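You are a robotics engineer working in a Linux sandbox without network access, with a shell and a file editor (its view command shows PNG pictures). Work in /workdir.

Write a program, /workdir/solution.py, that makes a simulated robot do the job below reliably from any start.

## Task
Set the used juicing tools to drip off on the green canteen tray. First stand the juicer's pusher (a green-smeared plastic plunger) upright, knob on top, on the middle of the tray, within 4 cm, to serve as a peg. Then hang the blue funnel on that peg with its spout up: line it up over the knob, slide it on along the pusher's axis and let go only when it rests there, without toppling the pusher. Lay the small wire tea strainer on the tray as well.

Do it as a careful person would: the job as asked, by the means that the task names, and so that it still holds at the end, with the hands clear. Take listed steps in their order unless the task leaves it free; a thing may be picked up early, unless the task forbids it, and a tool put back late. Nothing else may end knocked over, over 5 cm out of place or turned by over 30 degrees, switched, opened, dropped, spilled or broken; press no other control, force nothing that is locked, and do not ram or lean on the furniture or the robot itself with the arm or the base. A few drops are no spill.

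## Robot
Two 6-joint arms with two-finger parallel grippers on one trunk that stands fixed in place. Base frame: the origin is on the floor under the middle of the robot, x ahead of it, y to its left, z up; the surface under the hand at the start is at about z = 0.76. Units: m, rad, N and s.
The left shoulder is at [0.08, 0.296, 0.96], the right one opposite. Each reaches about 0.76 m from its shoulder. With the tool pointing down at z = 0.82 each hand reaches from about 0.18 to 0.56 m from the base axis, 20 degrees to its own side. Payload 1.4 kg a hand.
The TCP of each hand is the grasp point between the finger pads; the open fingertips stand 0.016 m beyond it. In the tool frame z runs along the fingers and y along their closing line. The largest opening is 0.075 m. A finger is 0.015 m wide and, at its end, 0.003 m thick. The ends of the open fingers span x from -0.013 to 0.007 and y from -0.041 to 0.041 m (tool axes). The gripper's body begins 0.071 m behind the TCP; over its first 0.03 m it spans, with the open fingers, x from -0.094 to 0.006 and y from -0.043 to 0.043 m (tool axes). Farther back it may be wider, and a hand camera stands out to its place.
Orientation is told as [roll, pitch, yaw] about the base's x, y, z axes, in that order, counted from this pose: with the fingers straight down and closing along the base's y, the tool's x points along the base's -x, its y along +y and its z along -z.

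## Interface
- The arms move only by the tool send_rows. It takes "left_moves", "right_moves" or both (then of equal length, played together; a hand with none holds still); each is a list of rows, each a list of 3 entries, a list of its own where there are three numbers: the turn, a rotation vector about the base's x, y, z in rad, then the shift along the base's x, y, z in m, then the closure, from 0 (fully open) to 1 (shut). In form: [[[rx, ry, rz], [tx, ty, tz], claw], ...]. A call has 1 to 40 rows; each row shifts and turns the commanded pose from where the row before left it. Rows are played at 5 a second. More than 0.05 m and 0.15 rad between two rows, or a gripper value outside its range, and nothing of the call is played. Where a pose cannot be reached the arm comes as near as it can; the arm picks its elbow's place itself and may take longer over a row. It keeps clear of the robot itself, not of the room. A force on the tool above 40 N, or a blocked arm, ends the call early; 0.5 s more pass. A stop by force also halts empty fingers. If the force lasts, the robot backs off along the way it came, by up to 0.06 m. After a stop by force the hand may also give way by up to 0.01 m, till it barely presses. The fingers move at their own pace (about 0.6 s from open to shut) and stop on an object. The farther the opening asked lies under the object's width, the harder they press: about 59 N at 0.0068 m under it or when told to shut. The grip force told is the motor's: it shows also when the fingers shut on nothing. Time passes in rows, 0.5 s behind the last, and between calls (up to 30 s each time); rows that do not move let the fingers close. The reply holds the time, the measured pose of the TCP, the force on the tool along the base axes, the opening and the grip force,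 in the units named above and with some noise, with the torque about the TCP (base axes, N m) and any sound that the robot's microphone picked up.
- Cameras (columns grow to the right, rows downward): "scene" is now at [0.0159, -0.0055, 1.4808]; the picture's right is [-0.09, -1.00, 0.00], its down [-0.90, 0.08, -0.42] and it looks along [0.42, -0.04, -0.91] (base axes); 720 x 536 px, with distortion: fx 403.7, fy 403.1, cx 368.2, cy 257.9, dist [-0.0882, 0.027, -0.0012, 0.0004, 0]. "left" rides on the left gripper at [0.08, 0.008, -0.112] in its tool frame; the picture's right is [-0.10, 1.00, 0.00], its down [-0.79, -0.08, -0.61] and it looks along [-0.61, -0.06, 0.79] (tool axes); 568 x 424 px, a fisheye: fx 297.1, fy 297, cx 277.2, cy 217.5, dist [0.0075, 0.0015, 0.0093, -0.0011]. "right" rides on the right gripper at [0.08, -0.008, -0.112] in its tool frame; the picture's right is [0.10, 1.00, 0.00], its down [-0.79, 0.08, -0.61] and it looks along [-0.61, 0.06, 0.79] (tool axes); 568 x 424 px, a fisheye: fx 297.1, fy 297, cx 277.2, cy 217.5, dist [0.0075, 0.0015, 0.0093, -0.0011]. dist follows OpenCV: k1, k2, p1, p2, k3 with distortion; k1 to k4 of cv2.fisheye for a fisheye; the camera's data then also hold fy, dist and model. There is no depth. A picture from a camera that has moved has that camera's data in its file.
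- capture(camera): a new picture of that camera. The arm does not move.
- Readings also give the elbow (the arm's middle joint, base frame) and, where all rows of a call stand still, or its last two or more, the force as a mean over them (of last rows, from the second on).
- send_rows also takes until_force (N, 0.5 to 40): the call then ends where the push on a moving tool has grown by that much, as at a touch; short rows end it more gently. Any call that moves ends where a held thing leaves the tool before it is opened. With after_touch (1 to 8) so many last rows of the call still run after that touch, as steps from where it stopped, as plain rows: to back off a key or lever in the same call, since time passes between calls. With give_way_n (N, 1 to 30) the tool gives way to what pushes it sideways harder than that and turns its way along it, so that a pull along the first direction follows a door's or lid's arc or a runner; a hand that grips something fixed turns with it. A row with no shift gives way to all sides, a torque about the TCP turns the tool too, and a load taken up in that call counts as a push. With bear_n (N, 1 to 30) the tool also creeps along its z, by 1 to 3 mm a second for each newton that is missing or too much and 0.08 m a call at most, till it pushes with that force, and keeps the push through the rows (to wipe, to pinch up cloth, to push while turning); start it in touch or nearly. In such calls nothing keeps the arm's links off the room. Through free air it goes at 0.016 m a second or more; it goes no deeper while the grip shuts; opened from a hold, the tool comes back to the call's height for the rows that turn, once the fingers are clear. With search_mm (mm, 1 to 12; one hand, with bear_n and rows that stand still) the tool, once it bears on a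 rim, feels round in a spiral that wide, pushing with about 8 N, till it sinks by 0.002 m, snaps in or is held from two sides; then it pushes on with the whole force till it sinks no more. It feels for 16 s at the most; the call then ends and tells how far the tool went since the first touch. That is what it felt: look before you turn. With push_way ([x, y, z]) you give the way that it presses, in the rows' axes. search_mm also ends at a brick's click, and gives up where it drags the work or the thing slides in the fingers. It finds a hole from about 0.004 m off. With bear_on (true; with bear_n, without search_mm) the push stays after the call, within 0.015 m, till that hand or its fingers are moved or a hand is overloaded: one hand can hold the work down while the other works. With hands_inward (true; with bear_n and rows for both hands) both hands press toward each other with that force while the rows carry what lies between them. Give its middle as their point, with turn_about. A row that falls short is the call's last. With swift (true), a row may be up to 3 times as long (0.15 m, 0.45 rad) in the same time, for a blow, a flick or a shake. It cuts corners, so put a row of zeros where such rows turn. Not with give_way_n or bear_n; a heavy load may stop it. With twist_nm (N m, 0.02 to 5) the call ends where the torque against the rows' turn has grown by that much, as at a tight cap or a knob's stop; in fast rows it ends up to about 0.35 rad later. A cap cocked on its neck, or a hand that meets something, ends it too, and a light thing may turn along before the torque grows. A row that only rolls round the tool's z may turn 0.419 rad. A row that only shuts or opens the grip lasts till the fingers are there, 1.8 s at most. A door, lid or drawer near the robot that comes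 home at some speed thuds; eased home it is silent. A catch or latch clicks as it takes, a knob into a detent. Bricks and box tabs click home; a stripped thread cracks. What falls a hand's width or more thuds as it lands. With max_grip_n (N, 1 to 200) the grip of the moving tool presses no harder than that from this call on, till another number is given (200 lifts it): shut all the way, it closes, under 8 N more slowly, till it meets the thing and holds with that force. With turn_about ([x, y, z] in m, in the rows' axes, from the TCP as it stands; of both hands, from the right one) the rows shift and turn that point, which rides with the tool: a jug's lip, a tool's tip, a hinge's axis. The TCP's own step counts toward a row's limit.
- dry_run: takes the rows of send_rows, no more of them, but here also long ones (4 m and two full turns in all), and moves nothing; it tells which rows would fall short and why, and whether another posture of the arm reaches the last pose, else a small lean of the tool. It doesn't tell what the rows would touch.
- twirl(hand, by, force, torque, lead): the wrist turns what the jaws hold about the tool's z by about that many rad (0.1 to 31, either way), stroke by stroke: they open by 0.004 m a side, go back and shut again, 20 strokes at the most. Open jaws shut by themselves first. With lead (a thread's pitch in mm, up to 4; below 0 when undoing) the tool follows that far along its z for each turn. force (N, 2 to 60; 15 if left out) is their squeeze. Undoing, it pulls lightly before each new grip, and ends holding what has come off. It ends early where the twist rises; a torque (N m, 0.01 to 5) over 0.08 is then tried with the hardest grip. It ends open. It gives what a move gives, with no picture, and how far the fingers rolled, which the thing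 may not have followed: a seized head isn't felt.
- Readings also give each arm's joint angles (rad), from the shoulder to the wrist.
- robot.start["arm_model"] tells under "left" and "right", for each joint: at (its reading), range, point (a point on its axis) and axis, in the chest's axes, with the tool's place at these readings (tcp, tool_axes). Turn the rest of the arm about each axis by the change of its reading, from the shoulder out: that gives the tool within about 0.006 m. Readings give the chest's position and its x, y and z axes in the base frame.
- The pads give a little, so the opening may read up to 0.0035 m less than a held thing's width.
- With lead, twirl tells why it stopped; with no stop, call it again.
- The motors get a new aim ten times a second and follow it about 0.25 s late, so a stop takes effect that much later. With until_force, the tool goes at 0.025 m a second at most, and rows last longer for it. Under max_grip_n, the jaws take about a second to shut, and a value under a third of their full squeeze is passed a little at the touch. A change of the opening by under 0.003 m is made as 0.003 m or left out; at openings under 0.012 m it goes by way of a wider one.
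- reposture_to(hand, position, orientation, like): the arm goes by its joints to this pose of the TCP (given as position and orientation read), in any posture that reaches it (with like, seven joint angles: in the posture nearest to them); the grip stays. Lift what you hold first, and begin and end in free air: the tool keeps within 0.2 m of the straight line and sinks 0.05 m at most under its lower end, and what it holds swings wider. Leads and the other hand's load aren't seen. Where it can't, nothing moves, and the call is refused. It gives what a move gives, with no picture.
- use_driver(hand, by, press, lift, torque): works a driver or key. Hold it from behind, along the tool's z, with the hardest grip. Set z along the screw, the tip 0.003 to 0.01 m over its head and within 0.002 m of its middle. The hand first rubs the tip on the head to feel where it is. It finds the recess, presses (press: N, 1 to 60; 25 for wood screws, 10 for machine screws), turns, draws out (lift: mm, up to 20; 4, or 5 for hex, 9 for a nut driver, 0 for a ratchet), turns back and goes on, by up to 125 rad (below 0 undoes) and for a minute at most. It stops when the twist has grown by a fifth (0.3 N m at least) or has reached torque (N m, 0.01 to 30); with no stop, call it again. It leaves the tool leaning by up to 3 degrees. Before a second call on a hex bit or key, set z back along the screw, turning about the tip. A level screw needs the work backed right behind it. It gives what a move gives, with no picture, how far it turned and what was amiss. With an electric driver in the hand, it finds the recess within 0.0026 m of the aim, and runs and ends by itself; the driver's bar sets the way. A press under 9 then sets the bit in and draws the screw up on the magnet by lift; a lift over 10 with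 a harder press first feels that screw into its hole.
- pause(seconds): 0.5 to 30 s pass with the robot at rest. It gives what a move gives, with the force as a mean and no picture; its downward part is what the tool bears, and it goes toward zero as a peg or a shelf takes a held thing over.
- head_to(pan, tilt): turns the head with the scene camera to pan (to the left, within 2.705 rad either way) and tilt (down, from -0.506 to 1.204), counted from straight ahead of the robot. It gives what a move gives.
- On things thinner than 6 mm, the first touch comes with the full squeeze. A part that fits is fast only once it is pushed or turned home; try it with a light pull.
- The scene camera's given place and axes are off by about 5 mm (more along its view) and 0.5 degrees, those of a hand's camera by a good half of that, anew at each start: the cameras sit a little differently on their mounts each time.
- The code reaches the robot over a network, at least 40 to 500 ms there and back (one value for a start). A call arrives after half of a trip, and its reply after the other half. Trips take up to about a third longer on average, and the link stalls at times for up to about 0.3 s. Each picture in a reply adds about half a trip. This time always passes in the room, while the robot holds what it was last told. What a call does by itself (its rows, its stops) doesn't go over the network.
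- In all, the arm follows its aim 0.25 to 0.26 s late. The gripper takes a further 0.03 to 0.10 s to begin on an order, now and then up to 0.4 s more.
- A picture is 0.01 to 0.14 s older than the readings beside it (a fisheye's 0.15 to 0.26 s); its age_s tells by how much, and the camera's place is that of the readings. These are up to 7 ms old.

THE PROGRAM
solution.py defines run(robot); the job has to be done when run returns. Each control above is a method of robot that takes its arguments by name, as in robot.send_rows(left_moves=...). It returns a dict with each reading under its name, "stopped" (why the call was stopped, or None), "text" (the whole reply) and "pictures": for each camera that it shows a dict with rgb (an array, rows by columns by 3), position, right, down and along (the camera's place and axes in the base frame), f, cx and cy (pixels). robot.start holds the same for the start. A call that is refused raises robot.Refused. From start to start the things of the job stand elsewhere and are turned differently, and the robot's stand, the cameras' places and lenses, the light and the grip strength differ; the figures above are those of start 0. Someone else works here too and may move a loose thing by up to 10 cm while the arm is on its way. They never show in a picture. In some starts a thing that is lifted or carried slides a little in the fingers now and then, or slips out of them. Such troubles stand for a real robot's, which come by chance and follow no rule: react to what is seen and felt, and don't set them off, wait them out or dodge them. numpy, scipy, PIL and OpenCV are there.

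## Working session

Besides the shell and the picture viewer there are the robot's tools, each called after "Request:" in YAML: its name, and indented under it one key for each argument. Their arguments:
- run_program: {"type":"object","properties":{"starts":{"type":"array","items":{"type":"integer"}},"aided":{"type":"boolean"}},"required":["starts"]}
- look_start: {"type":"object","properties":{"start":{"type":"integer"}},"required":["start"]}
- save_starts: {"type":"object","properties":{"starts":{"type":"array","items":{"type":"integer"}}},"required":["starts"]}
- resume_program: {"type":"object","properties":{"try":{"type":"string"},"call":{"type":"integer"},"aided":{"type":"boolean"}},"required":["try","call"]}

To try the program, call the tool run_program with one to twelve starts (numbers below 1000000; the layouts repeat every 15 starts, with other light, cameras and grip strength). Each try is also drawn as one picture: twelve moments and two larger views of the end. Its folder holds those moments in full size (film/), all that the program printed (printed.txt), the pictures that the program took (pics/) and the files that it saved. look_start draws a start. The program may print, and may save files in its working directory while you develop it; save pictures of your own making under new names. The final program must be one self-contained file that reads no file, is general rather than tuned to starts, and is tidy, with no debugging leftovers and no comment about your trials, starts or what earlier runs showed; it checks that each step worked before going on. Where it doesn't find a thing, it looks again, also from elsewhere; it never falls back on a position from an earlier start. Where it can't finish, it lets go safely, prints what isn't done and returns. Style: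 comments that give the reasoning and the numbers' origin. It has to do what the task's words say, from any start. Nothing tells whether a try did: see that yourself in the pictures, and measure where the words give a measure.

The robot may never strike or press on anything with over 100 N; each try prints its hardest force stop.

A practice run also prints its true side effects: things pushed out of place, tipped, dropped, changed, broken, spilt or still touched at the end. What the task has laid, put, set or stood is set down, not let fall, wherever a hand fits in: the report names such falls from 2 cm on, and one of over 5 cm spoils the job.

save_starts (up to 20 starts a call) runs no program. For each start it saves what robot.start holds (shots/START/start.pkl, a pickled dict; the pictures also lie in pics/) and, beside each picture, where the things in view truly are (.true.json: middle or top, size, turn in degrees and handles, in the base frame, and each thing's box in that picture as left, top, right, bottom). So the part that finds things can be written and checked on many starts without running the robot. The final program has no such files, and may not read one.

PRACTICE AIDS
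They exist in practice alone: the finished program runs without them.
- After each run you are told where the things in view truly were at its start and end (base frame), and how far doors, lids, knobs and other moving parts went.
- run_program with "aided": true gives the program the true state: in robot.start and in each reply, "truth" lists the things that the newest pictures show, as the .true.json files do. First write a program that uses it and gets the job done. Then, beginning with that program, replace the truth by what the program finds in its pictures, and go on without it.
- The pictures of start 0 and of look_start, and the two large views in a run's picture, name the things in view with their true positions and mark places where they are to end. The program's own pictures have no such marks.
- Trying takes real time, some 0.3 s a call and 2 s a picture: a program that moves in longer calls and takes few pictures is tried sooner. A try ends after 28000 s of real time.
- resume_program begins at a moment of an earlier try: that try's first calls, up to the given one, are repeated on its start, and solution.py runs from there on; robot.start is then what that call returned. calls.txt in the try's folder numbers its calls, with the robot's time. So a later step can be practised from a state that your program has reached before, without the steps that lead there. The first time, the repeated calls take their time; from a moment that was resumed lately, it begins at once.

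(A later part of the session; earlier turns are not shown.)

Request:
run_program:
  starts: [49,50,51,52,53,54]
  aided: true

```text
start 49: the program ran to its end; ended at 639 s after 338 calls; force stops 0; side effects: none; picture: runs/010_start49/film.png
truly, at the start (base frame, m): juicer pusher middle [0.627, 0.179, 0.833], turned -175.0 degrees; serving tray top [0.44, -0.14, 0.764], turned -90.0 degrees; funnel middle [0.411, 0.183, 0.822], turned -95.0 degrees; tea strainer middle [0.275, 0.307, 0.784], turned 92.0 degrees; pulp box middle [0.406, 0.367, 0.805], turned -90.0 degrees; right juicer latch middle [0.489, 0.283, 0.89], turned to 0.0 degrees (shut 0.0, open 28.0); pulp lump middle [0.408, 0.379, 0.78], turned -89.0 degrees; canteen tray middle [0.44, -0.14, 0.771], turned -90.0 degrees; sealer drawer middle [0.366, -0.512, 0.822], slid to 0.0 (shut 0.0, open 0.125); cup sealer middle [0.402, -0.507, 0.97], turned -90.0 degrees; juicer lid middle [0.512, 0.367, 0.947], turned -90.0 degrees; juicer middle [0.534, 0.367, 0.835], turned -90.0 degrees; tool drawer middle [0.438, 0.2, 0.647], slid to 0.0 (shut 0.0, open 0.34); film roll middle [0.406, -0.512, 1.152], turned to -0.0 degrees (shut 0.0, open 360.0); plastic cup middle [0.541, 0.504, 0.823], turned 110.0 degrees; juicer cord middle [0.682, 0.269, 0.775]
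truly, at the end (base frame, m): juicer pusher middle [0.444, -0.144, 0.837], turned 17.0 degrees; serving tray top [0.44, -0.14, 0.764], turned -90.0 degrees; funnel middle [0.433, -0.146, 0.914], turned -165.0 degrees; tea strainer middle [0.409, 0.009, 0.788], turned -166.0 degrees; juicer lid middle [0.512, 0.367, 0.947], turned -90.0 degrees; right juicer latch middle [0.489, 0.283, 0.89], turned to 0.0 degrees (shut 0.0, open 28.0); pulp lump middle [0.408, 0.351, 0.795], turned 160.0 degrees; pulp lump middle [0.405, 0.371, 0.792], turned 99.0 degrees; pulp box middle [0.406, 0.367, 0.805], turned -90.0 degrees; left juicer latch middle [0.489, 0.451, 0.89], turned to 0.0 degrees (shut 0.0, open 28.0); film roll middle [0.406, -0.512, 1.152], turned to -0.0 degrees (shut 0.0, open 360.0); pulp lump middle [0.409, 0.35, 0.779], turned -39.0 degrees; pulp lump middle [0.408, 0.379, 0.78], turned -89.0 degrees; sealer plate middle [0.391, -0.512, 0.944], slid to -0.0 (shut 0.0, open 0.026); cup sealer middle [0.402, -0.507, 0.97], turned -90.0 degrees; pulp lump middle [0.437, 0.383, 0.782], turned 10.0 degrees
truly, parts that move: right juicer latch turns from 0 (shut) to 28 (open) degrees: 0 at the start, 0 to 0 on the way, 0 at the end; sealer drawer slides from 0 (shut) to 125 (open) mm: 0 at the start, 0 to 0 on the way, 0 at the end; tool drawer slides from 0 (shut) to 340 (open) mm: 0 at the start, 0 to 0 on the way, 0 at the end; film roll turns from 0 (shut) to 360 (open) degrees: -0 at the start, -0 to -0 on the way, -0 at the end; left juicer latch turns from 0 (shut) to 28 (open) degrees: 0 at the start, 0 to 0 on the way, 0 at the end; sealer power switch turns from -10 (shut) to 10 (open) degrees: -10 at the start, -10 to -10 on the way, -10 at the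 end; sealer plate slides from 0 (shut) to 26 (open) mm: -0 at the start, -0 to -0 on the way, -0 at the end; golden syrup bottle flip lid turns from 0 (shut) to 150 (open) degrees: -0 at the start, -0 to -0 on the way, -0 at the end
[28] Could not stand the pusher on the middle of the tray yet: the left arm was stopped: stopped in row 7 (left hand): the held thing left the tool; the commanded pose is now the measured one
[54] Could not stand the pusher on the middle of the tray yet: EMULATED SLIP carry 0.55
[134] Could not hang the funnel on the pusher yet: EMULATED SLIP carry 0.19
[225] Could not lay the strainer on the tray yet: EMULATED SLIP carry 0.26
[247] Could not lay the strainer on the tray yet: the left arm was stopped: stopped in row 10 (left hand): the held thing left the tool; the commanded pose is now the measured one
[274] Could not lay the strainer on the tray yet: something holds the left hand back
[338] Done: all three tools are on the tray.

start 50: the program ran to its end; ended at 483 s after 276 calls; force stops 0; side effects: none; picture: runs/010_start50/film.png
truly, at the start (base frame, m): juicer pusher middle [0.67, 0.2, 0.833], turned 9.0 degrees; serving tray top [0.44, -0.09, 0.764], turned -90.0 degrees; funnel middle [0.426, 0.241, 0.822], turned 177.0 degrees; tea strainer middle [0.3, 0.26, 0.784], turned -90.0 degrees; canteen tray middle [0.44, -0.09, 0.771], turned -90.0 degrees; pulp lump middle [0.405, 0.421, 0.792], turned 99.0 degrees; pulp box middle [0.406, 0.417, 0.805], turned -90.0 degrees; right juicer latch middle [0.489, 0.333, 0.89], turned to 0.0 degrees (shut 0.0, open 28.0); pulp lump middle [0.408, 0.429, 0.78], turned -89.0 degrees; juicer lid middle [0.512, 0.417, 0.947], turned -90.0 degrees; sealer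 drawer middle [0.366, -0.462, 0.822], slid to 0.0 (shut 0.0, open 0.125); cup sealer middle [0.402, -0.457, 0.97], turned -90.0 degrees; juicer middle [0.534, 0.417, 0.835], turned -90.0 degrees; juicer strainer middle [0.54, 0.411, 0.889], turned -90.0 degrees; tool drawer middle [0.438, 0.25, 0.647], slid to 0.0 (shut 0.0, open 0.34); plastic cup middle [0.541, 0.554, 0.823], turned 110.0 degrees
truly, at the end (base frame, m): juicer pusher middle [0.445, -0.098, 0.837], turned -20.0 degrees; serving tray top [0.44, -0.09, 0.764], turned -90.0 degrees; funnel middle [0.436, -0.09, 0.913], turned 139.0 degrees; tea strainer middle [0.472, 0.055, 0.788], turned -164.0 degrees; juicer lid middle [0.512, 0.417, 0.947], turned -90.0 degrees; right juicer latch middle [0.489, 0.333, 0.89], turned to 0.0 degrees (shut 0.0, open 28.0); film roll middle [0.406, -0.462, 1.152], turned to -0.0 degrees (shut 0.0, open 360.0); sealer plate middle [0.391, -0.462, 0.944], slid to -0.0 (shut 0.0, open 0.026); cup sealer middle [0.402, -0.457, 0.97], turned -90.0 degrees; pulp lump middle [0.408, 0.401, 0.795], turned 160.0 degrees; pulp lump middle [0.405, 0.421, 0.792], turned 99.0 degrees; pulp box middle [0.406, 0.417, 0.805], turned -90.0 degrees; left juicer latch middle [0.489, 0.501, 0.89], turned to 0.0 degrees (shut 0.0, open 28.0); pulp lump middle [0.409, 0.4, 0.779], turned -39.0 degrees; pulp lump middle [0.408, 0.429, 0.78], turned -89.0 degrees; sealer power switch middle [0.336, -0.547, 1.006], turned to -10.0 degrees (shut -10.0, open 10.0)
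truly, parts that move: right juicer latch turns from 0 (shut) to 28 (open) degrees: 0 at the start, 0 to 0 on the way, 0 at the end; sealer drawer slides from 0 (shut) to 125 (open) mm: 0 at the start, 0 to 0 on the way, 0 at the end; tool drawer slides from 0 (shut) to 340 (open) mm: 0 at the start, 0 to 0 on the way, 0 at the end; left juicer latch turns from 0 (shut) to 28 (open) degrees: 0 at the start, 0 to 0 on the way, 0 at the end; film roll turns from 0 (shut) to 360 (open) degrees: -0 at the start, -0 to -0 on the way, -0 at the end; sealer power switch turns from -10 (shut) to 10 (open) degrees: -10 at the start, -10 to -10 on the way, -10 at the end; sealer plate slides from 0 (shut) to 26 (open) mm: -0 at the start, -0 to -0 on the way, -0 at the end; golden syrup bottle flip lid turns from 0 (shut) to 150 (open) degrees: -0 at the start, -0 to -0 on the way, -0 at the end
[37] Could not stand the pusher on the middle of the tray yet: EMULATED SLIP down 0.61
[118] Could not hang the funnel on the pusher yet: EMULATED SLIP carry 0.56
[206] Could not lay the strainer on the tray yet: EMULATED SLIP carry 0.11
[217] Could not lay the strainer on the tray yet: the strainer is not where it was
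[276] Done: all three tools are on the tray.

start 51: the program ran to its end; ended at 759 s after 468 calls; force stops 0; side effects: none; picture: runs/010_start51/film.png
truly, at the start (base frame, m): juicer pusher middle [0.736, 0.2, 0.833], turned 17.0 degrees; serving tray top [0.49, -0.09, 0.764], turned -90.0 degrees; funnel middle [0.508, 0.229, 0.822], turned -32.0 degrees; tea strainer middle [0.329, 0.365, 0.784], turned -93.0 degrees; canteen tray middle [0.49, -0.09, 0.771], turned -90.0 degrees; pulp lump middle [0.455, 0.421, 0.792], turned 99.0 degrees; pulp box middle [0.456, 0.417, 0.805], turned -90.0 degrees; pulp lump middle [0.458, 0.429, 0.78], turned -89.0 degrees; right juicer latch middle [0.539, 0.333, 0.89], turned to 0.0 degrees (shut 0.0, open 28.0); sealer drawer middle [0.416, -0.462, 0.822], slid to 0.0 (shut 0.0, open 0.125); sealer plate middle [0.441, -0.462, 0.944], slid to -0.0 (shut 0.0, open 0.026); cup sealer middle [0.452, -0.457, 0.97], turned -90.0 degrees; juicer lid middle [0.562, 0.417, 0.947], turned -90.0 degrees; juicer middle [0.584, 0.417, 0.835], turned -90.0 degrees; tool drawer middle [0.488, 0.25, 0.647], slid to 0.0 (shut 0.0, open 0.34); juicer strainer middle [0.59, 0.411, 0.889], turned -90.0 degrees
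truly, at the end (base frame, m): juicer pusher middle [0.49, -0.094, 0.837], turned 19.0 degrees; serving tray top [0.49, -0.09, 0.764], turned -90.0 degrees; funnel middle [0.493, -0.102, 0.914], turned -67.0 degrees; tea strainer middle [0.458, 0.057, 0.788], turned -165.0 degrees; film roll middle [0.456, -0.462, 1.152], turned to -0.0 degrees (shut 0.0, open 360.0); sealer plate middle [0.441, -0.462, 0.944], slid to -0.0 (shut 0.0, open 0.026); cup sealer middle [0.452, -0.457, 0.97], turned -90.0 degrees; right juicer latch middle [0.539, 0.333, 0.89], turned to 0.0 degrees (shut 0.0, open 28.0); juicer lid middle [0.562, 0.417, 0.947], turned -90.0 degrees; pulp lump middle [0.458, 0.401, 0.795], turned 160.0 degrees; sealer power switch middle [0.386, -0.547, 1.006], turned to -10.0 degrees (shut -10.0, open 10.0); pulp lump middle [0.455, 0.421, 0.792], turned 99.0 degrees; pulp box middle [0.456, 0.417, 0.805], turned -90.0 degrees; pulp lump middle [0.459, 0.4, 0.779], turned -39.0 degrees; pulp lump middle [0.458, 0.429, 0.78], turned -89.0 degrees; pulp lump middle [0.488, 0.399, 0.789], turned -108.0 degrees
truly, parts that move: right juicer latch turns from 0 (shut) to 28 (open) degrees: 0 at the start, 0 to 0 on the way, 0 at the end; sealer drawer slides from 0 (shut) to 125 (open) mm: 0 at the start, 0 to 0 on the way, 0 at the end; sealer plate slides from 0 (shut) to 26 (open) mm: -0 at the start, -0 to -0 on the way, -0 at the end; tool drawer slides from 0 (shut) to 340 (open) mm: 0 at the start, 0 to 0 on the way, 0 at the end; film roll turns from 0 (shut) to 360 (open) degrees: -0 at the start, -0 to -0 on the way, -0 at the end; left juicer latch turns from 0 (shut) to 28 (open) degrees: 0 at the start, 0 to 0 on the way, 0 at the end; sealer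 power switch turns from -10 (shut) to 10 (open) degrees: -10 at the start, -10 to -10 on the way, -10 at the end
[22] Could not stand the pusher on the middle of the tray yet: EMULATED SLIP lift 0.53
[172] Could not stand the pusher on the middle of the tray yet: the pusher does not come to rest in its place
[197] Could not stand the pusher on the middle of the tray yet: the left arm was stopped: stopped in row 7 (left hand): the held thing left the tool; the commanded pose is now the measured one
[222] Could not stand the pusher on the middle of the tray yet: EMULATED SLIP carry 0.67
[407] Could not lay the strainer on the tray yet: EMULATED SLIP carry 0.52
[468] Done: all three tools are on the tray.

start 52: the program ran to its end; ended at 658 s after 338 calls; force stops 0; side effects: none; picture: runs/010_start52/film.png
truly, at the start (base frame, m): juicer pusher middle [0.517, 0.143, 0.833], turned -174.0 degrees; serving tray top [0.39, -0.19, 0.764], turned -90.0 degrees; funnel middle [0.362, 0.147, 0.822], turned 86.0 degrees; tea strainer middle [0.25, 0.16, 0.784], turned -90.0 degrees; canteen tray middle [0.39, -0.19, 0.771], turned -90.0 degrees; yellow power lead middle [0.395, 0.58, 1.003]; left juicer latch middle [0.439, 0.401, 0.89], turned to 0.0 degrees (shut 0.0, open 28.0); juicer lid middle [0.462, 0.317, 0.947], turned -90.0 degrees; cup sealer middle [0.352, -0.557, 0.97], turned -90.0 degrees; sealer drawer middle [0.316, -0.562, 0.822], slid to 0.0 (shut 0.0, open 0.125); pulp lump middle [0.355, 0.321, 0.792], turned 99.0 degrees; pulp box middle [0.356, 0.317, 0.805], turned -90.0 degrees; pulp lump middle [0.358, 0.329, 0.78], turned -89.0 degrees; pulp lump middle [0.358, 0.301, 0.795], turned 160.0 degrees; pulp lump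 middle [0.359, 0.3, 0.779], turned -39.0 degrees; juicer strainer middle [0.49, 0.311, 0.889], turned -90.0 degrees
truly, at the end (base frame, m): juicer pusher middle [0.39, -0.19, 0.837], turned -126.0 degrees; serving tray top [0.39, -0.19, 0.764], turned -90.0 degrees; funnel middle [0.387, -0.18, 0.914], turned 105.0 degrees; tea strainer middle [0.422, -0.035, 0.788], turned -167.0 degrees; yellow power lead middle [0.395, 0.58, 1.003]; left juicer latch middle [0.439, 0.401, 0.89], turned to 0.0 degrees (shut 0.0, open 28.0); juicer lid middle [0.462, 0.317, 0.947], turned -90.0 degrees; pulp lump middle [0.355, 0.321, 0.792], turned 99.0 degrees; pulp box middle [0.356, 0.317, 0.805], turned -90.0 degrees; pulp lump middle [0.358, 0.301, 0.795], turned 160.0 degrees; pulp lump middle [0.358, 0.329, 0.78], turned -89.0 degrees; right juicer latch middle [0.439, 0.233, 0.89], turned to 0.0 degrees (shut 0.0, open 28.0); juicer strainer middle [0.49, 0.311, 0.889], turned -90.0 degrees; plastic cup middle [0.491, 0.454, 0.823], turned 110.0 degrees; juicer middle [0.484, 0.317, 0.835], turned -90.0 degrees; canteen tray middle [0.39, -0.19, 0.771], turned -90.0 degrees
truly, parts that move: left juicer latch turns from 0 (shut) to 28 (open) degrees: 0 at the start, 0 to 0 on the way, 0 at the end; sealer drawer slides from 0 (shut) to 125 (open) mm: 0 at the start, 0 to 0 on the way, 0 at the end; right juicer latch turns from 0 (shut) to 28 (open) degrees: 0 at the start, 0 to 0 on the way, 0 at the end; film roll turns from 0 (shut) to 360 (open) degrees: -0 at the start, -0 to -0 on the way, -0 at the end; sealer plate slides from 0 (shut) to 26 (open) mm: -0 at the start, -0 to -0 on the way, -0 at the end; tool drawer slides from 0 (shut) to 340 (open) mm: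 0 at the start, 0 to 0 on the way, 0 at the end; golden syrup bottle flip lid turns from 0 (shut) to 150 (open) degrees: -0 at the start, -0 to -0 on the way, -0 at the end
[13] Could not stand the pusher on the middle of the tray yet: the pusher is not where it was
[37] Could not stand the pusher on the middle of the tray yet: EMULATED SLIP carry 0.29
[117] Could not hang the funnel on the pusher yet: EMULATED SLIP carry 0.67
[185] Could not lay the strainer on the tray yet: the strainer is not where it was
[219] Could not lay the strainer on the tray yet: EMULATED SLIP carry 0.27
[263] Could not lay the strainer on the tray yet: something holds the right hand back
[338] Done: all three tools are on the tray.

start 53: the program ran to its end; ended at 464 s after 282 calls; force stops 0; side effects: funnel was dropped, not set down; picture: runs/010_start53/film.png
truly, at the start (base frame, m): juicer pusher middle [0.568, 0.108, 0.833], turned 56.0 degrees; serving tray top [0.39, -0.19, 0.764], turned -90.0 degrees; funnel middle [0.374, 0.157, 0.822], turned 3.0 degrees; tea strainer middle [0.25, 0.16, 0.784], turned -90.0 degrees; canteen tray middle [0.39, -0.19, 0.771], turned -90.0 degrees; yellow power lead middle [0.395, 0.58, 1.003]; left juicer latch middle [0.439, 0.401, 0.89], turned to 0.0 degrees (shut 0.0, open 28.0); juicer lid middle [0.462, 0.317, 0.947], turned -90.0 degrees; cup sealer middle [0.352, -0.557, 0.97], turned -90.0 degrees; sealer drawer middle [0.316, -0.562, 0.822], slid to 0.0 (shut 0.0, open 0.125); pulp lump middle [0.355, 0.321, 0.792], turned 99.0 degrees; pulp box middle [0.356, 0.317, 0.805], turned -90.0 degrees; pulp lump middle [0.358, 0.329, 0.78], turned -89.0 degrees; pulp lump middle [0.358, 0.301, 0.795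], turned 160.0 degrees; juicer strainer middle [0.49, 0.311, 0.889], turned -90.0 degrees; plastic cup middle [0.491, 0.454, 0.823], turned 110.0 degrees
truly, at the end (base frame, m): juicer pusher middle [0.394, -0.189, 0.837], turned 72.0 degrees; serving tray top [0.39, -0.19, 0.764], turned -90.0 degrees; funnel middle [0.403, -0.187, 0.915], turned 14.0 degrees; tea strainer middle [0.418, -0.04, 0.788], turned -166.0 degrees; juicer lid middle [0.462, 0.317, 0.947], turned -90.0 degrees; left juicer latch middle [0.439, 0.401, 0.89], turned to 0.0 degrees (shut 0.0, open 28.0); yellow power lead middle [0.395, 0.58, 1.003]; right juicer latch middle [0.439, 0.233, 0.89], turned to 0.0 degrees (shut 0.0, open 28.0); pulp box middle [0.356, 0.317, 0.805], turned -90.0 degrees; pulp lump middle [0.355, 0.321, 0.792], turned 99.0 degrees; pulp lump middle [0.358, 0.301, 0.795], turned 160.0 degrees; juicer strainer middle [0.49, 0.311, 0.889], turned -90.0 degrees; pulp lump middle [0.358, 0.329, 0.78], turned -89.0 degrees; juicer middle [0.484, 0.317, 0.835], turned -90.0 degrees; plastic cup middle [0.491, 0.454, 0.823], turned 110.0 degrees; canteen tray middle [0.39, -0.19, 0.771], turned -90.0 degrees
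truly, parts that move: left juicer latch turns from 0 (shut) to 28 (open) degrees: 0 at the start, 0 to 0 on the way, 0 at the end; sealer drawer slides from 0 (shut) to 125 (open) mm: 0 at the start, 0 to 0 on the way, 0 at the end; right juicer latch turns from 0 (shut) to 28 (open) degrees: 0 at the start, 0 to 0 on the way, 0 at the end; film roll turns from 0 (shut) to 360 (open) degrees: -0 at the start, -0 to -0 on the way, -0 at the end; sealer plate slides from 0 (shut) to 26 (open) mm: -0 at the start, -0 to -0 on the way, -0 at the end; tool drawer slides from 0 (shut) to 340 (open) mm: 0 at the start, 0 to 0 on the way, 0 at the end
[28] Could not stand the pusher on the middle of the tray yet: EMULATED SLIP lift 0.41
[114] Could not hang the funnel on the pusher yet: EMULATED SLIP down 0.17
[125] Could not hang the funnel on the pusher yet: the funnel is not where it was
[136] Could not hang the funnel on the pusher yet: the funnel is not where it was
[211] Could not lay the strainer on the tray yet: EMULATED SLIP carry 0.17
[222] Could not lay the strainer on the tray yet: the strainer is not where it was
[282] Done: all three tools are on the tray.

start 54: the program ran to its end; ended at 508 s after 294 calls; force stops 0; side effects: none; picture: runs/010_start54/film.png
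truly, at the start (base frame, m): juicer pusher middle [0.561, 0.099, 0.833], turned -76.0 degrees; serving tray top [0.39, -0.19, 0.764], turned -90.0 degrees; funnel middle [0.387, 0.123, 0.822], turned -107.0 degrees; tea strainer middle [0.26, 0.167, 0.784], turned 90.0 degrees; canteen tray middle [0.39, -0.19, 0.771], turned -90.0 degrees; yellow power lead middle [0.395, 0.58, 1.003]; left juicer latch middle [0.439, 0.401, 0.89], turned to 0.0 degrees (shut 0.0, open 28.0); cup sealer middle [0.352, -0.557, 0.97], turned -90.0 degrees; juicer lid middle [0.462, 0.317, 0.947], turned -90.0 degrees; sealer drawer middle [0.316, -0.562, 0.822], slid to 0.0 (shut 0.0, open 0.125); pulp lump middle [0.355, 0.321, 0.792], turned 99.0 degrees; pulp box middle [0.356, 0.317, 0.805], turned -90.0 degrees; pulp lump middle [0.358, 0.329, 0.78], turned -89.0 degrees; pulp lump middle [0.358, 0.301, 0.795], turned 160.0 degrees; juicer strainer middle [0.49, 0.311, 0.889], turned -90.0 degrees; plastic cup middle [0.491, 0.454, 0.823], turned 110.0 degrees
truly, at the end (base frame, m): juicer pusher middle [0.399, -0.185, 0.837], turned -93.0 degrees; serving tray top [0.39, -0.19, 0.764], turned -90.0 degrees; funnel middle [0.404, -0.193, 0.914], turned -48.0 degrees; tea strainer middle [0.363, -0.042, 0.788], turned -15.0 degrees; juicer lid middle [0.462, 0.317, 0.947], turned -90.0 degrees; left juicer latch middle [0.439, 0.401, 0.89], turned to 0.0 degrees (shut 0.0, open 28.0); yellow power lead middle [0.395, 0.58, 1.003]; right juicer latch middle [0.439, 0.233, 0.89], turned to 0.0 degrees (shut 0.0, open 28.0); pulp box middle [0.356, 0.317, 0.805], turned -90.0 degrees; pulp lump middle [0.355, 0.321, 0.792], turned 99.0 degrees; pulp lump middle [0.358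, 0.301, 0.795], turned 160.0 degrees; juicer strainer middle [0.49, 0.311, 0.889], turned -90.0 degrees; pulp lump middle [0.358, 0.329, 0.78], turned -89.0 degrees; canteen tray middle [0.39, -0.19, 0.771], turned -90.0 degrees; juicer middle [0.484, 0.317, 0.835], turned -90.0 degrees; sealer plate middle [0.341, -0.562, 0.944], slid to -0.0 (shut 0.0, open 0.026)
truly, parts that move: left juicer latch turns from 0 (shut) to 28 (open) degrees: 0 at the start, 0 to 0 on the way, 0 at the end; sealer drawer slides from 0 (shut) to 125 (open) mm: 0 at the start, 0 to 0 on the way, 0 at the end; right juicer latch turns from 0 (shut) to 28 (open) degrees: 0 at the start, 0 to 0 on the way, 0 at the end; film roll turns from 0 (shut) to 360 (open) degrees: -0 at the start, -0 to -0 on the way, -0 at the end; sealer plate slides from 0 (shut) to 26 (open) mm: -0 at the start, -0 to -0 on the way, -0 at the end; tool drawer slides from 0 (shut) to 340 (open) mm: 0 at the start, 0 to 0 on the way, 0 at the end
[33] Could not stand the pusher on the middle of the tray yet: EMULATED SLIP carry 0.79
[111] Could not hang the funnel on the pusher yet: EMULATED SLIP carry 0.69
[236] Could not lay the strainer on the tray yet: EMULATED SLIP lift 0.96
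[294] Done: all three tools are on the tray.
```

```bash
cd /workdir && ls && ls runs | tail -30 && wc -l src/*.py && cat src/g_job.py
```

```text
dev
pics
runs
shots
solution.py
src
start0
008_start27
008_start28
008_start29
008_start30
008_start31
008_start32
008_start33
008_start34
008_start35
008_start36
008_start37
008_start38
009_start28
009_start37
009_start39
009_start40
009_start41
009_start42
009_start43
009_start44
009_start45
009_start46
009_start47
009_start48
010_start49
010_start50
010_start51
010_start52
010_start53
010_start54
  116 src/a_geometry.py
  279 src/b_things.py
  274 src/c_seeing.py
  140 src/d_planning.py
  152 src/e_hand.py
  175 src/f_scene.py
  316 src/g_job.py
 1452 total
# ---------------------------------------------------------------------------------------------
# The job

def lookout(x, y, z, heading, lean):
    return frame([x, y, z], tool_axes(heading * DEG, lean * DEG))


# Where to look from: the head's pan and tilt, the left hand, the right hand.  The hands are well
# above the juicer and to the sides of the head's view.  What glare, a finger or the picture's
# edge hides from one set shows from the next.
LOOKOUTS = [((0.1, 1.0), lookout(0.25, 0.35, 1.07, -25, 20), lookout(0.24, -0.24, 1.07, 25, 28)),
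            ((-0.1, 1.1), lookout(0.22, 0.33, 1.02, -5, 5), lookout(0.25, -0.25, 1.06, 0, 15)),
            ((0.4, 1.1), lookout(0.24, 0.22, 1.06, 10, 15), lookout(0.27, -0.12, 1.07, 40, 17))]
TRIES = 8       # for each step; a fall takes up to four of them
TIGHT = 0.008   # with less room than this for the hand, way is made first if that can be done

# A move: the hand takes the thing with this grip (of this width) to one of the places on the base.
Plan = namedtuple("Plan", "room thing base places hand grip width", defaults=[None] * 6)


def approach(thing, grips, share):
    """The tool's poses on the way in to grips, with a share of the way still to go.  At first all
    of the hand is above the thing, so it does no harm if that has been moved."""
    poses = thing.pose @ grips
    rise = thing.cloud()[:, 2].max() + 0.055 - poses[..., 2, 3]
    return backed_off(poses, share * rise, share * 0.055)


class Job:
    def __init__(self, robot):
        self.robot = robot
        self.hands = [Hand(robot, side) for side in ("left", "right")]
        self.scene = Scene(robot, self.hands)
        self.things = self.scene.things
        self.tried = []         # the tool's poses at the grips that it has gone for
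        self.steps = {self.stand_pusher: "stand the pusher on the middle of the tray",
                      self.hang_funnel: "hang the funnel on the pusher",
                      self.lay_strainer: "lay the strainer on the tray"}

    # -- Moving and looking

    def rise(self):
        """The hands start in free air and hide the counter: straight up first, then aside."""
        for hand, goal in zip(self.hands, LOOKOUTS[0][1:]):
            ups = [lookout(*hand.pose[:2, 3], 1.05, 0, lean) for lean in range(10, 70, 5)]
            leeway = hand.balls(ups, FULL_OPENING)[1]
            hand.go([ups[np.argmax(np.minimum(leeway, 0.01))], goal])
            hand.calibrate()

    def travel(self, hand, goal):
        """Take the hand to the goal, a margin clear of everything or as clear as at either end."""
        load, room = hand.load, self.scene.room(hand, hand.load)
        points = placed(inv(hand.grip), load.skin[::3]) if load else np.zeros((0, 3))

        def gaps(poses):
            balls, leeway = hand.balls(poses, hand.opening, np.c_[points, np.zeros(len(points))])
            centres, radii = balls[..., :3], balls[..., 3]
            return np.c_[np.minimum(room.gaps(centres), centres[..., 2] - COUNTER_Z) - radii,
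                         leeway + 0.025]

        def passable(a, b):
            return (gaps(line_between(a, b, 0.012)) >= needed).all()

        for margin in (0.03, 0.015):
            needed = np.minimum(gaps([hand.pose, goal]).min(0) - 0.003, margin)
            if route := find_route(hand.pose, goal, passable, carrying=bool(load)):
                dbg('route', [p[:3, 3].round(3).tolist() for p in route], needed.min().round(3), margin)
                return hand.go(route)
        raise Setback(f"the {hand.side} hand has no free way")

    def look_around(self, first):
        """Survey the counter from one set of lookouts after another till everything is found."""
        missing = [Funnel, Pusher, Strainer]
        for (pan, tilt), *goals in LOOKOUTS[first:] + LOOKOUTS[:first]:
            self.robot.head_to(pan=pan, tilt=tilt)
            for hand, goal in zip(self.hands, goals):
                # Until the tray is found, the obstacles are unknown and only the head moves.
                if self.things and norm(hand.pose[:3, 3] - goal[:3, 3]) > 0.03:
                    with suppress(Setback):     # then it looks from where it has got to
                        self.travel(hand, goal)
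                        hand.set_opening(FULL_OPENING)
            missing = self.scene.survey(missing)
            if not missing:
                return
        print("Not found:", ", ".join(kind.name for kind in missing))

    # -- Planning.  Places are poses in the frame of a base: the tray, or the pusher as a peg.

    def vacant(self, thing, base, places, margin):
        """Those of the places where the thing is clear of all but a peg that it is to hang on."""
        room = Room(self.scene.boxes, self.scene.all_but(thing, base))
        return [place for place in places
                if room.gaps(placed(base.pose @ place, thing.skin[::3])).min() > margin]

    def best_place(self, plan):
        """The place that leaves the hand most room: that room, and the place.  Among equals it is
        the one that takes the least turning."""
        _, thing, base, places, hand, grip, width = plan
        room, poses = self.scene.room(hand, thing, base), base.pose @ places @ grip
        clear = np.min([hand.clearance(frame(up * UP) @ poses, opening_for(width), room)
                        for up in (0, thing.at(base.pose @ places[0]).lift)], axis=0)
        turning = Rotation.from_matrix(poses[:, :3, :3] @ (thing.pose @ grip)[:3, :3].T)
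        best = np.argmax(np.minimum(clear, 0.03) + 0.05 * np.minimum(clear, 0.06)
                         - 0.001 * turning.magnitude())
        return clear[best], places[best]

    def plan(self, thing, base, places):
        """The hand and the grip that leave most room, in taking the thing and in putting it down.

        Room beyond 0.03 m counts little.  Then a steep grip is preferred, one near the thing's
        middle and with that on the camera's side, one not tried there before, and the left hand,
        which leaves the head's view free.
        """
        places = [place @ spin for place in self.vacant(thing, base, places, 0.005)
                  for spin in thing.spins]
        options = [(-1, Plan(0))]
        for hand, (width, grips) in product(self.hands, thing.grips(places[0]) if places else []):
            room, poses = self.scene.room(hand, thing), thing.pose @ grips
            take = np.min([hand.clearance(approach(thing, grips, share), opening_for(width), room)
                           for share in (0, 1)], axis=0)
            plan = Plan(0, thing, base, places, hand, grips[take.argmax()], width)
            put = self.best_place(plan)[0] if take.max() > 0 else 0     # the same for the family
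            middle, least = placed(inv(grips[0]), thing.middle), np.minimum(take, put)
            worth = (np.minimum(least, 0.03) + 0.05 * (np.minimum(take, 0.06) + min(put, 0.06))
                     - 0.008 * poses[:, 2, 2] - 0.1 * norm(middle) + 0.008 * (middle[0] > 0)
                     - sum(0.01 * (norm(poses - pose, axis=(1, 2)) < 0.2) for pose in self.tried)
                     + 0.004 * (hand.side == "left"))
            options += [(worth[i], plan._replace(room=least[i], grip=grips[i]))
                        for i in np.flatnonzero(least > 0)]
        return max(options, key=lambda option: option[0])[1]

    def spare_places(self, thing):
        """A sample of places where the thing can be left, resting as it does now: on the tray,
        or on the counter to its left unless it could roll away there."""
        spots = grid(np.arange(-2, 3) * 0.04, np.arange(-3, 4 if thing.toppled else 10) * 0.04)
        places = [shifted(rest, [x, y, Tray.floor * (y < Tray.half[1])])
                  for x, y in spots for rest in thing.rests()[int(thing.toppled)]]
        places = self.vacant(thing, self.things[Tray], places, 0.02)
        return np.random.default_rng(len(self.tried)).permutation(places)[:30]

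    def plan_ahead(self, thing, base, places, movable):
        """The plan for this move or, if that is tight, for one that makes way for it: a toppled
        thing is laid down the right way round, or a neighbour is set aside."""
        def room_with(other, pose):
            other.pose, real = pose, other.pose
            room, other.pose = self.plan(thing, base, places).room, real
            return room

        tray, plan = self.things[Tray], self.plan(thing, base, places)
        for other in movable:
            if plan.room < TIGHT and (
                    thing.toppled if other is thing else
                    other is not base and room_with(other, shifted(other.pose, -UP)) > TIGHT):
                spare = self.spare_places(other)
                rooms = np.array([room_with(other, tray.pose @ place) for place in spare])
                better = spare[rooms > max(TIGHT, 0.7 * rooms.max(initial=0))]
                dbg('detour', other.name, rooms.round(3))
                detour = self.plan_ahead(other, tray, better, [m for m in movable if m is not other])
                plan = max(plan, detour, key=lambda each: each.room)
        return plan

    # -- Handling

    def pick(self, plan):
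        """Close in on the thing, with a new look before each part of the way, and grip it."""
        _, thing, _, _, hand, grip, width = plan
        self.tried.append(thing.pose @ grip)
        self.travel(hand, approach(thing, grip, 1))
        hand.set_opening(opening_for(width))
        for share in (0.6, 0.25, 0, 0):
            if not self.scene.watch(hand, thing):
                del self.things[type(thing)]
                raise Setback(f"the {thing.name} is not where it was")
            hand.settle(approach(thing, grip, share), 0.005 if share else 0.0015)
        hand.set_opening(0)
        dbg('width', hand.opening)
        if abs(hand.opening - width) > 0.006:
            raise Setback(f"the fingers have missed the {thing.name}")
        hand.load, hand.grip, hand.width = thing, inv(thing.pose) @ hand.pose, width

    def descend(self, hand, base, place, rise):
        """Bring the load straight down on its place, lining it up anew each time the height has
        about halved, till touch and sight agree that it rests there."""
        load, heights = hand.load, np.geomspace(rise, 0.018, 2 + (rise > 0.05))
        for height in heights:
            self.scene.follow(hand, base)
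            hand.settle(shifted(base.pose @ place, height * UP) @ hand.grip,
                        0.003 if height > heights[-1] else 0.0015)
        touched = hand.lower(load.position[2] - (base.pose @ place)[2, 3], 0.006)
        self.scene.follow(hand, base)
        goal = base.pose @ place
        miss = step_between(goal, load.pose)
        dbg('rests', touched, (miss * [1e3, 1e3, 1e3, 57, 57, 57]).round(1))
        # The pusher rights itself from twice this tilt, and the cone centres the funnel.
        if not touched or norm(miss[:3]) > 0.015 or norm(miss[3:5]) > 8 * DEG:
            raise Setback(f"the {load.name} does not come to rest in its place")
        load.pose = shifted(goal, miss[:3] * [1, 1, 0])

    def put(self, plan):
        """Carry the load over the best of the places and let it down there."""
        _, load, base, _, hand, _, _ = plan
        clear, place = self.best_place(plan._replace(grip=hand.grip))
        dbg('place', round(clear, 3), step_between(np.eye(4), place).round(3))
        if clear < -0.01:
            raise Setback(f"the {load.name} has turned too far in the fingers")
        rise = load.at(base.pose @ place).lift
        above = shifted(base.pose @ place, rise * UP)
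        self.travel(hand, above @ hand.grip)
        for last_try in (False, False, True):
            try:
                return self.descend(hand, base, place, rise)
            except Setback as setback:     # straight up again: any other way would drag the peg along
                dbg('again', setback)
                hand.settle(shifted(hand.pose, (above[2, 3] - load.position[2]) * UP), 0.005)
                if last_try or not hand.holds:
                    raise

    def put_back(self, hand, above):
        """Set the load down where it was taken, or failing that on whatever is below it."""
        with suppress(Setback):
            self.travel(hand, above @ hand.grip)
        with suppress(Setback):
            drop = hand.load.cloud()[:, 2].min() - COUNTER_Z
            hand.lower(drop, doubt=drop)

    def move(self, thing, base, places):
        """Move the thing to one of the places on the base, or else make way for that.  The hand
        ends empty, come what may."""
        plan = self.plan_ahead(thing, base, places, [
            other for other in self.things.values() if type(other) is not Tray])
        if plan.room <= 0:
            raise Setback(f"neither hand can move the {thing.name}")
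        thing, hand = plan.thing, plan.hand
        dbg('plan', hand.side, thing.name, round(plan.room, 3), 'site', plan.grip[:3, 3].round(3), 'lean', round(np.arccos(-plan.grip[2, 2]) / DEG), 'z', (thing.pose @ plan.grip)[:3, 2].round(2), 'x', (thing.pose @ plan.grip)[:3, 0].round(2), len(plan.places))
        try:
            self.pick(plan)
            above = shifted(thing.pose, thing.lift * UP)
            hand.settle(above @ hand.grip, 0.005)
            self.scene.find_in_hand(hand, self.scene.view(hand))
            self.put(plan)
            self.scene.fallen.discard(type(thing))
        except Setback:
            if hand.load:
                hand.set_opening(0)         # for a fresh reading of what is between the fingers
                if hand.holds:
                    self.put_back(hand, above)
                else:
                    del self.things[type(thing)]
                    self.scene.fallen.add(type(thing))
            raise
        finally:
            hand.load = None
            hand.set_opening(opening_for(plan.width))
            hand.withdraw()

    # -- The steps

    def stand_pusher(self):
        self.move(self.things[Pusher], self.things[Tray], [frame(Tray.floor * UP)])

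    def hang_funnel(self):
        self.move(self.things[Funnel], self.things[Pusher], [frame(Funnel.seat * UP)])

    def lay_strainer(self):
        """Anywhere on the tray's flat floor, but not under the funnel: that reaches 0.076 m from
        the middle with its tab, and the peg may stand 0.02 m off."""
        strainer, tray = self.things[Strainer], self.things[Tray]
        spots = grid(np.arange(-6, 7) * 0.015, np.arange(-10, 11) * 0.015, [Tray.floor])
        places = np.array([shifted(pose, spot) for pose in spun(np.eye(4), 15) for spot in spots])
        points = np.array([placed(place, strainer.skin)[:, :2] for place in places])
        fits = ((np.abs(points) < Tray.half_floor - 0.008).all((1, 2))
                & (norm(points, axis=2).min(1) > 0.095))
        self.move(strainer, tray, places[fits])

    def open_steps(self):
        """The steps not seen to be done, in order, each with whether it can be done now."""
        tray, pusher, funnel, strainer = map(self.things.get, (Tray, Pusher, Funnel, Strainer))
        hangs = bool(pusher and funnel and funnel.hangs)
        # 0.04 m are allowed; 0.01 m of that is kept for what hanging the funnel may add.
        stands = (pusher and pusher.round
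                  and norm((pusher.position - tray.position)[:2]) < (0.04 if hangs else 0.03))
        lies = strainer and tray.margin(strainer.cloud()) > -0.015
        steps = [(self.stand_pusher, Pusher, stands, pusher),
                 (self.hang_funnel, Funnel, hangs, funnel and stands),
                 (self.lay_strainer, Strainer, lies, strainer)]
        # What has only fallen into its place is taken up again and set down properly.
        return {step: bool(possible) for step, kind, there, possible in steps
                if not there or kind in self.scene.fallen}

    def do(self):
        tries, first = dict.fromkeys(self.steps, 0), 0
        self.rise()
        while True:
            self.look_around(first)
            step = next((step for step, possible in self.open_steps().items()
                         if possible and tries[step] < TRIES), None)
            if step is None:
                return
            tries[step] += 1
            try:
                step()
                first = 0
            except Setback as setback:
                print(f"Could not {self.steps[step]} yet: {setback}")
                # The same lookouts might repeat a wrong finding, so repeated setbacks change them.
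                first = (tries[step] - 1) % len(LOOKOUTS)


def run(robot):
    job = Job(robot)
    try:
        job.do()
    except (Setback, robot.Refused) as trouble:
        print("Giving up:", trouble)
    left = [job.steps[step] for step in job.open_steps()]
    print("Not done: " + "; ".join(left) if left else "Done: all three tools are on the tray.")
```

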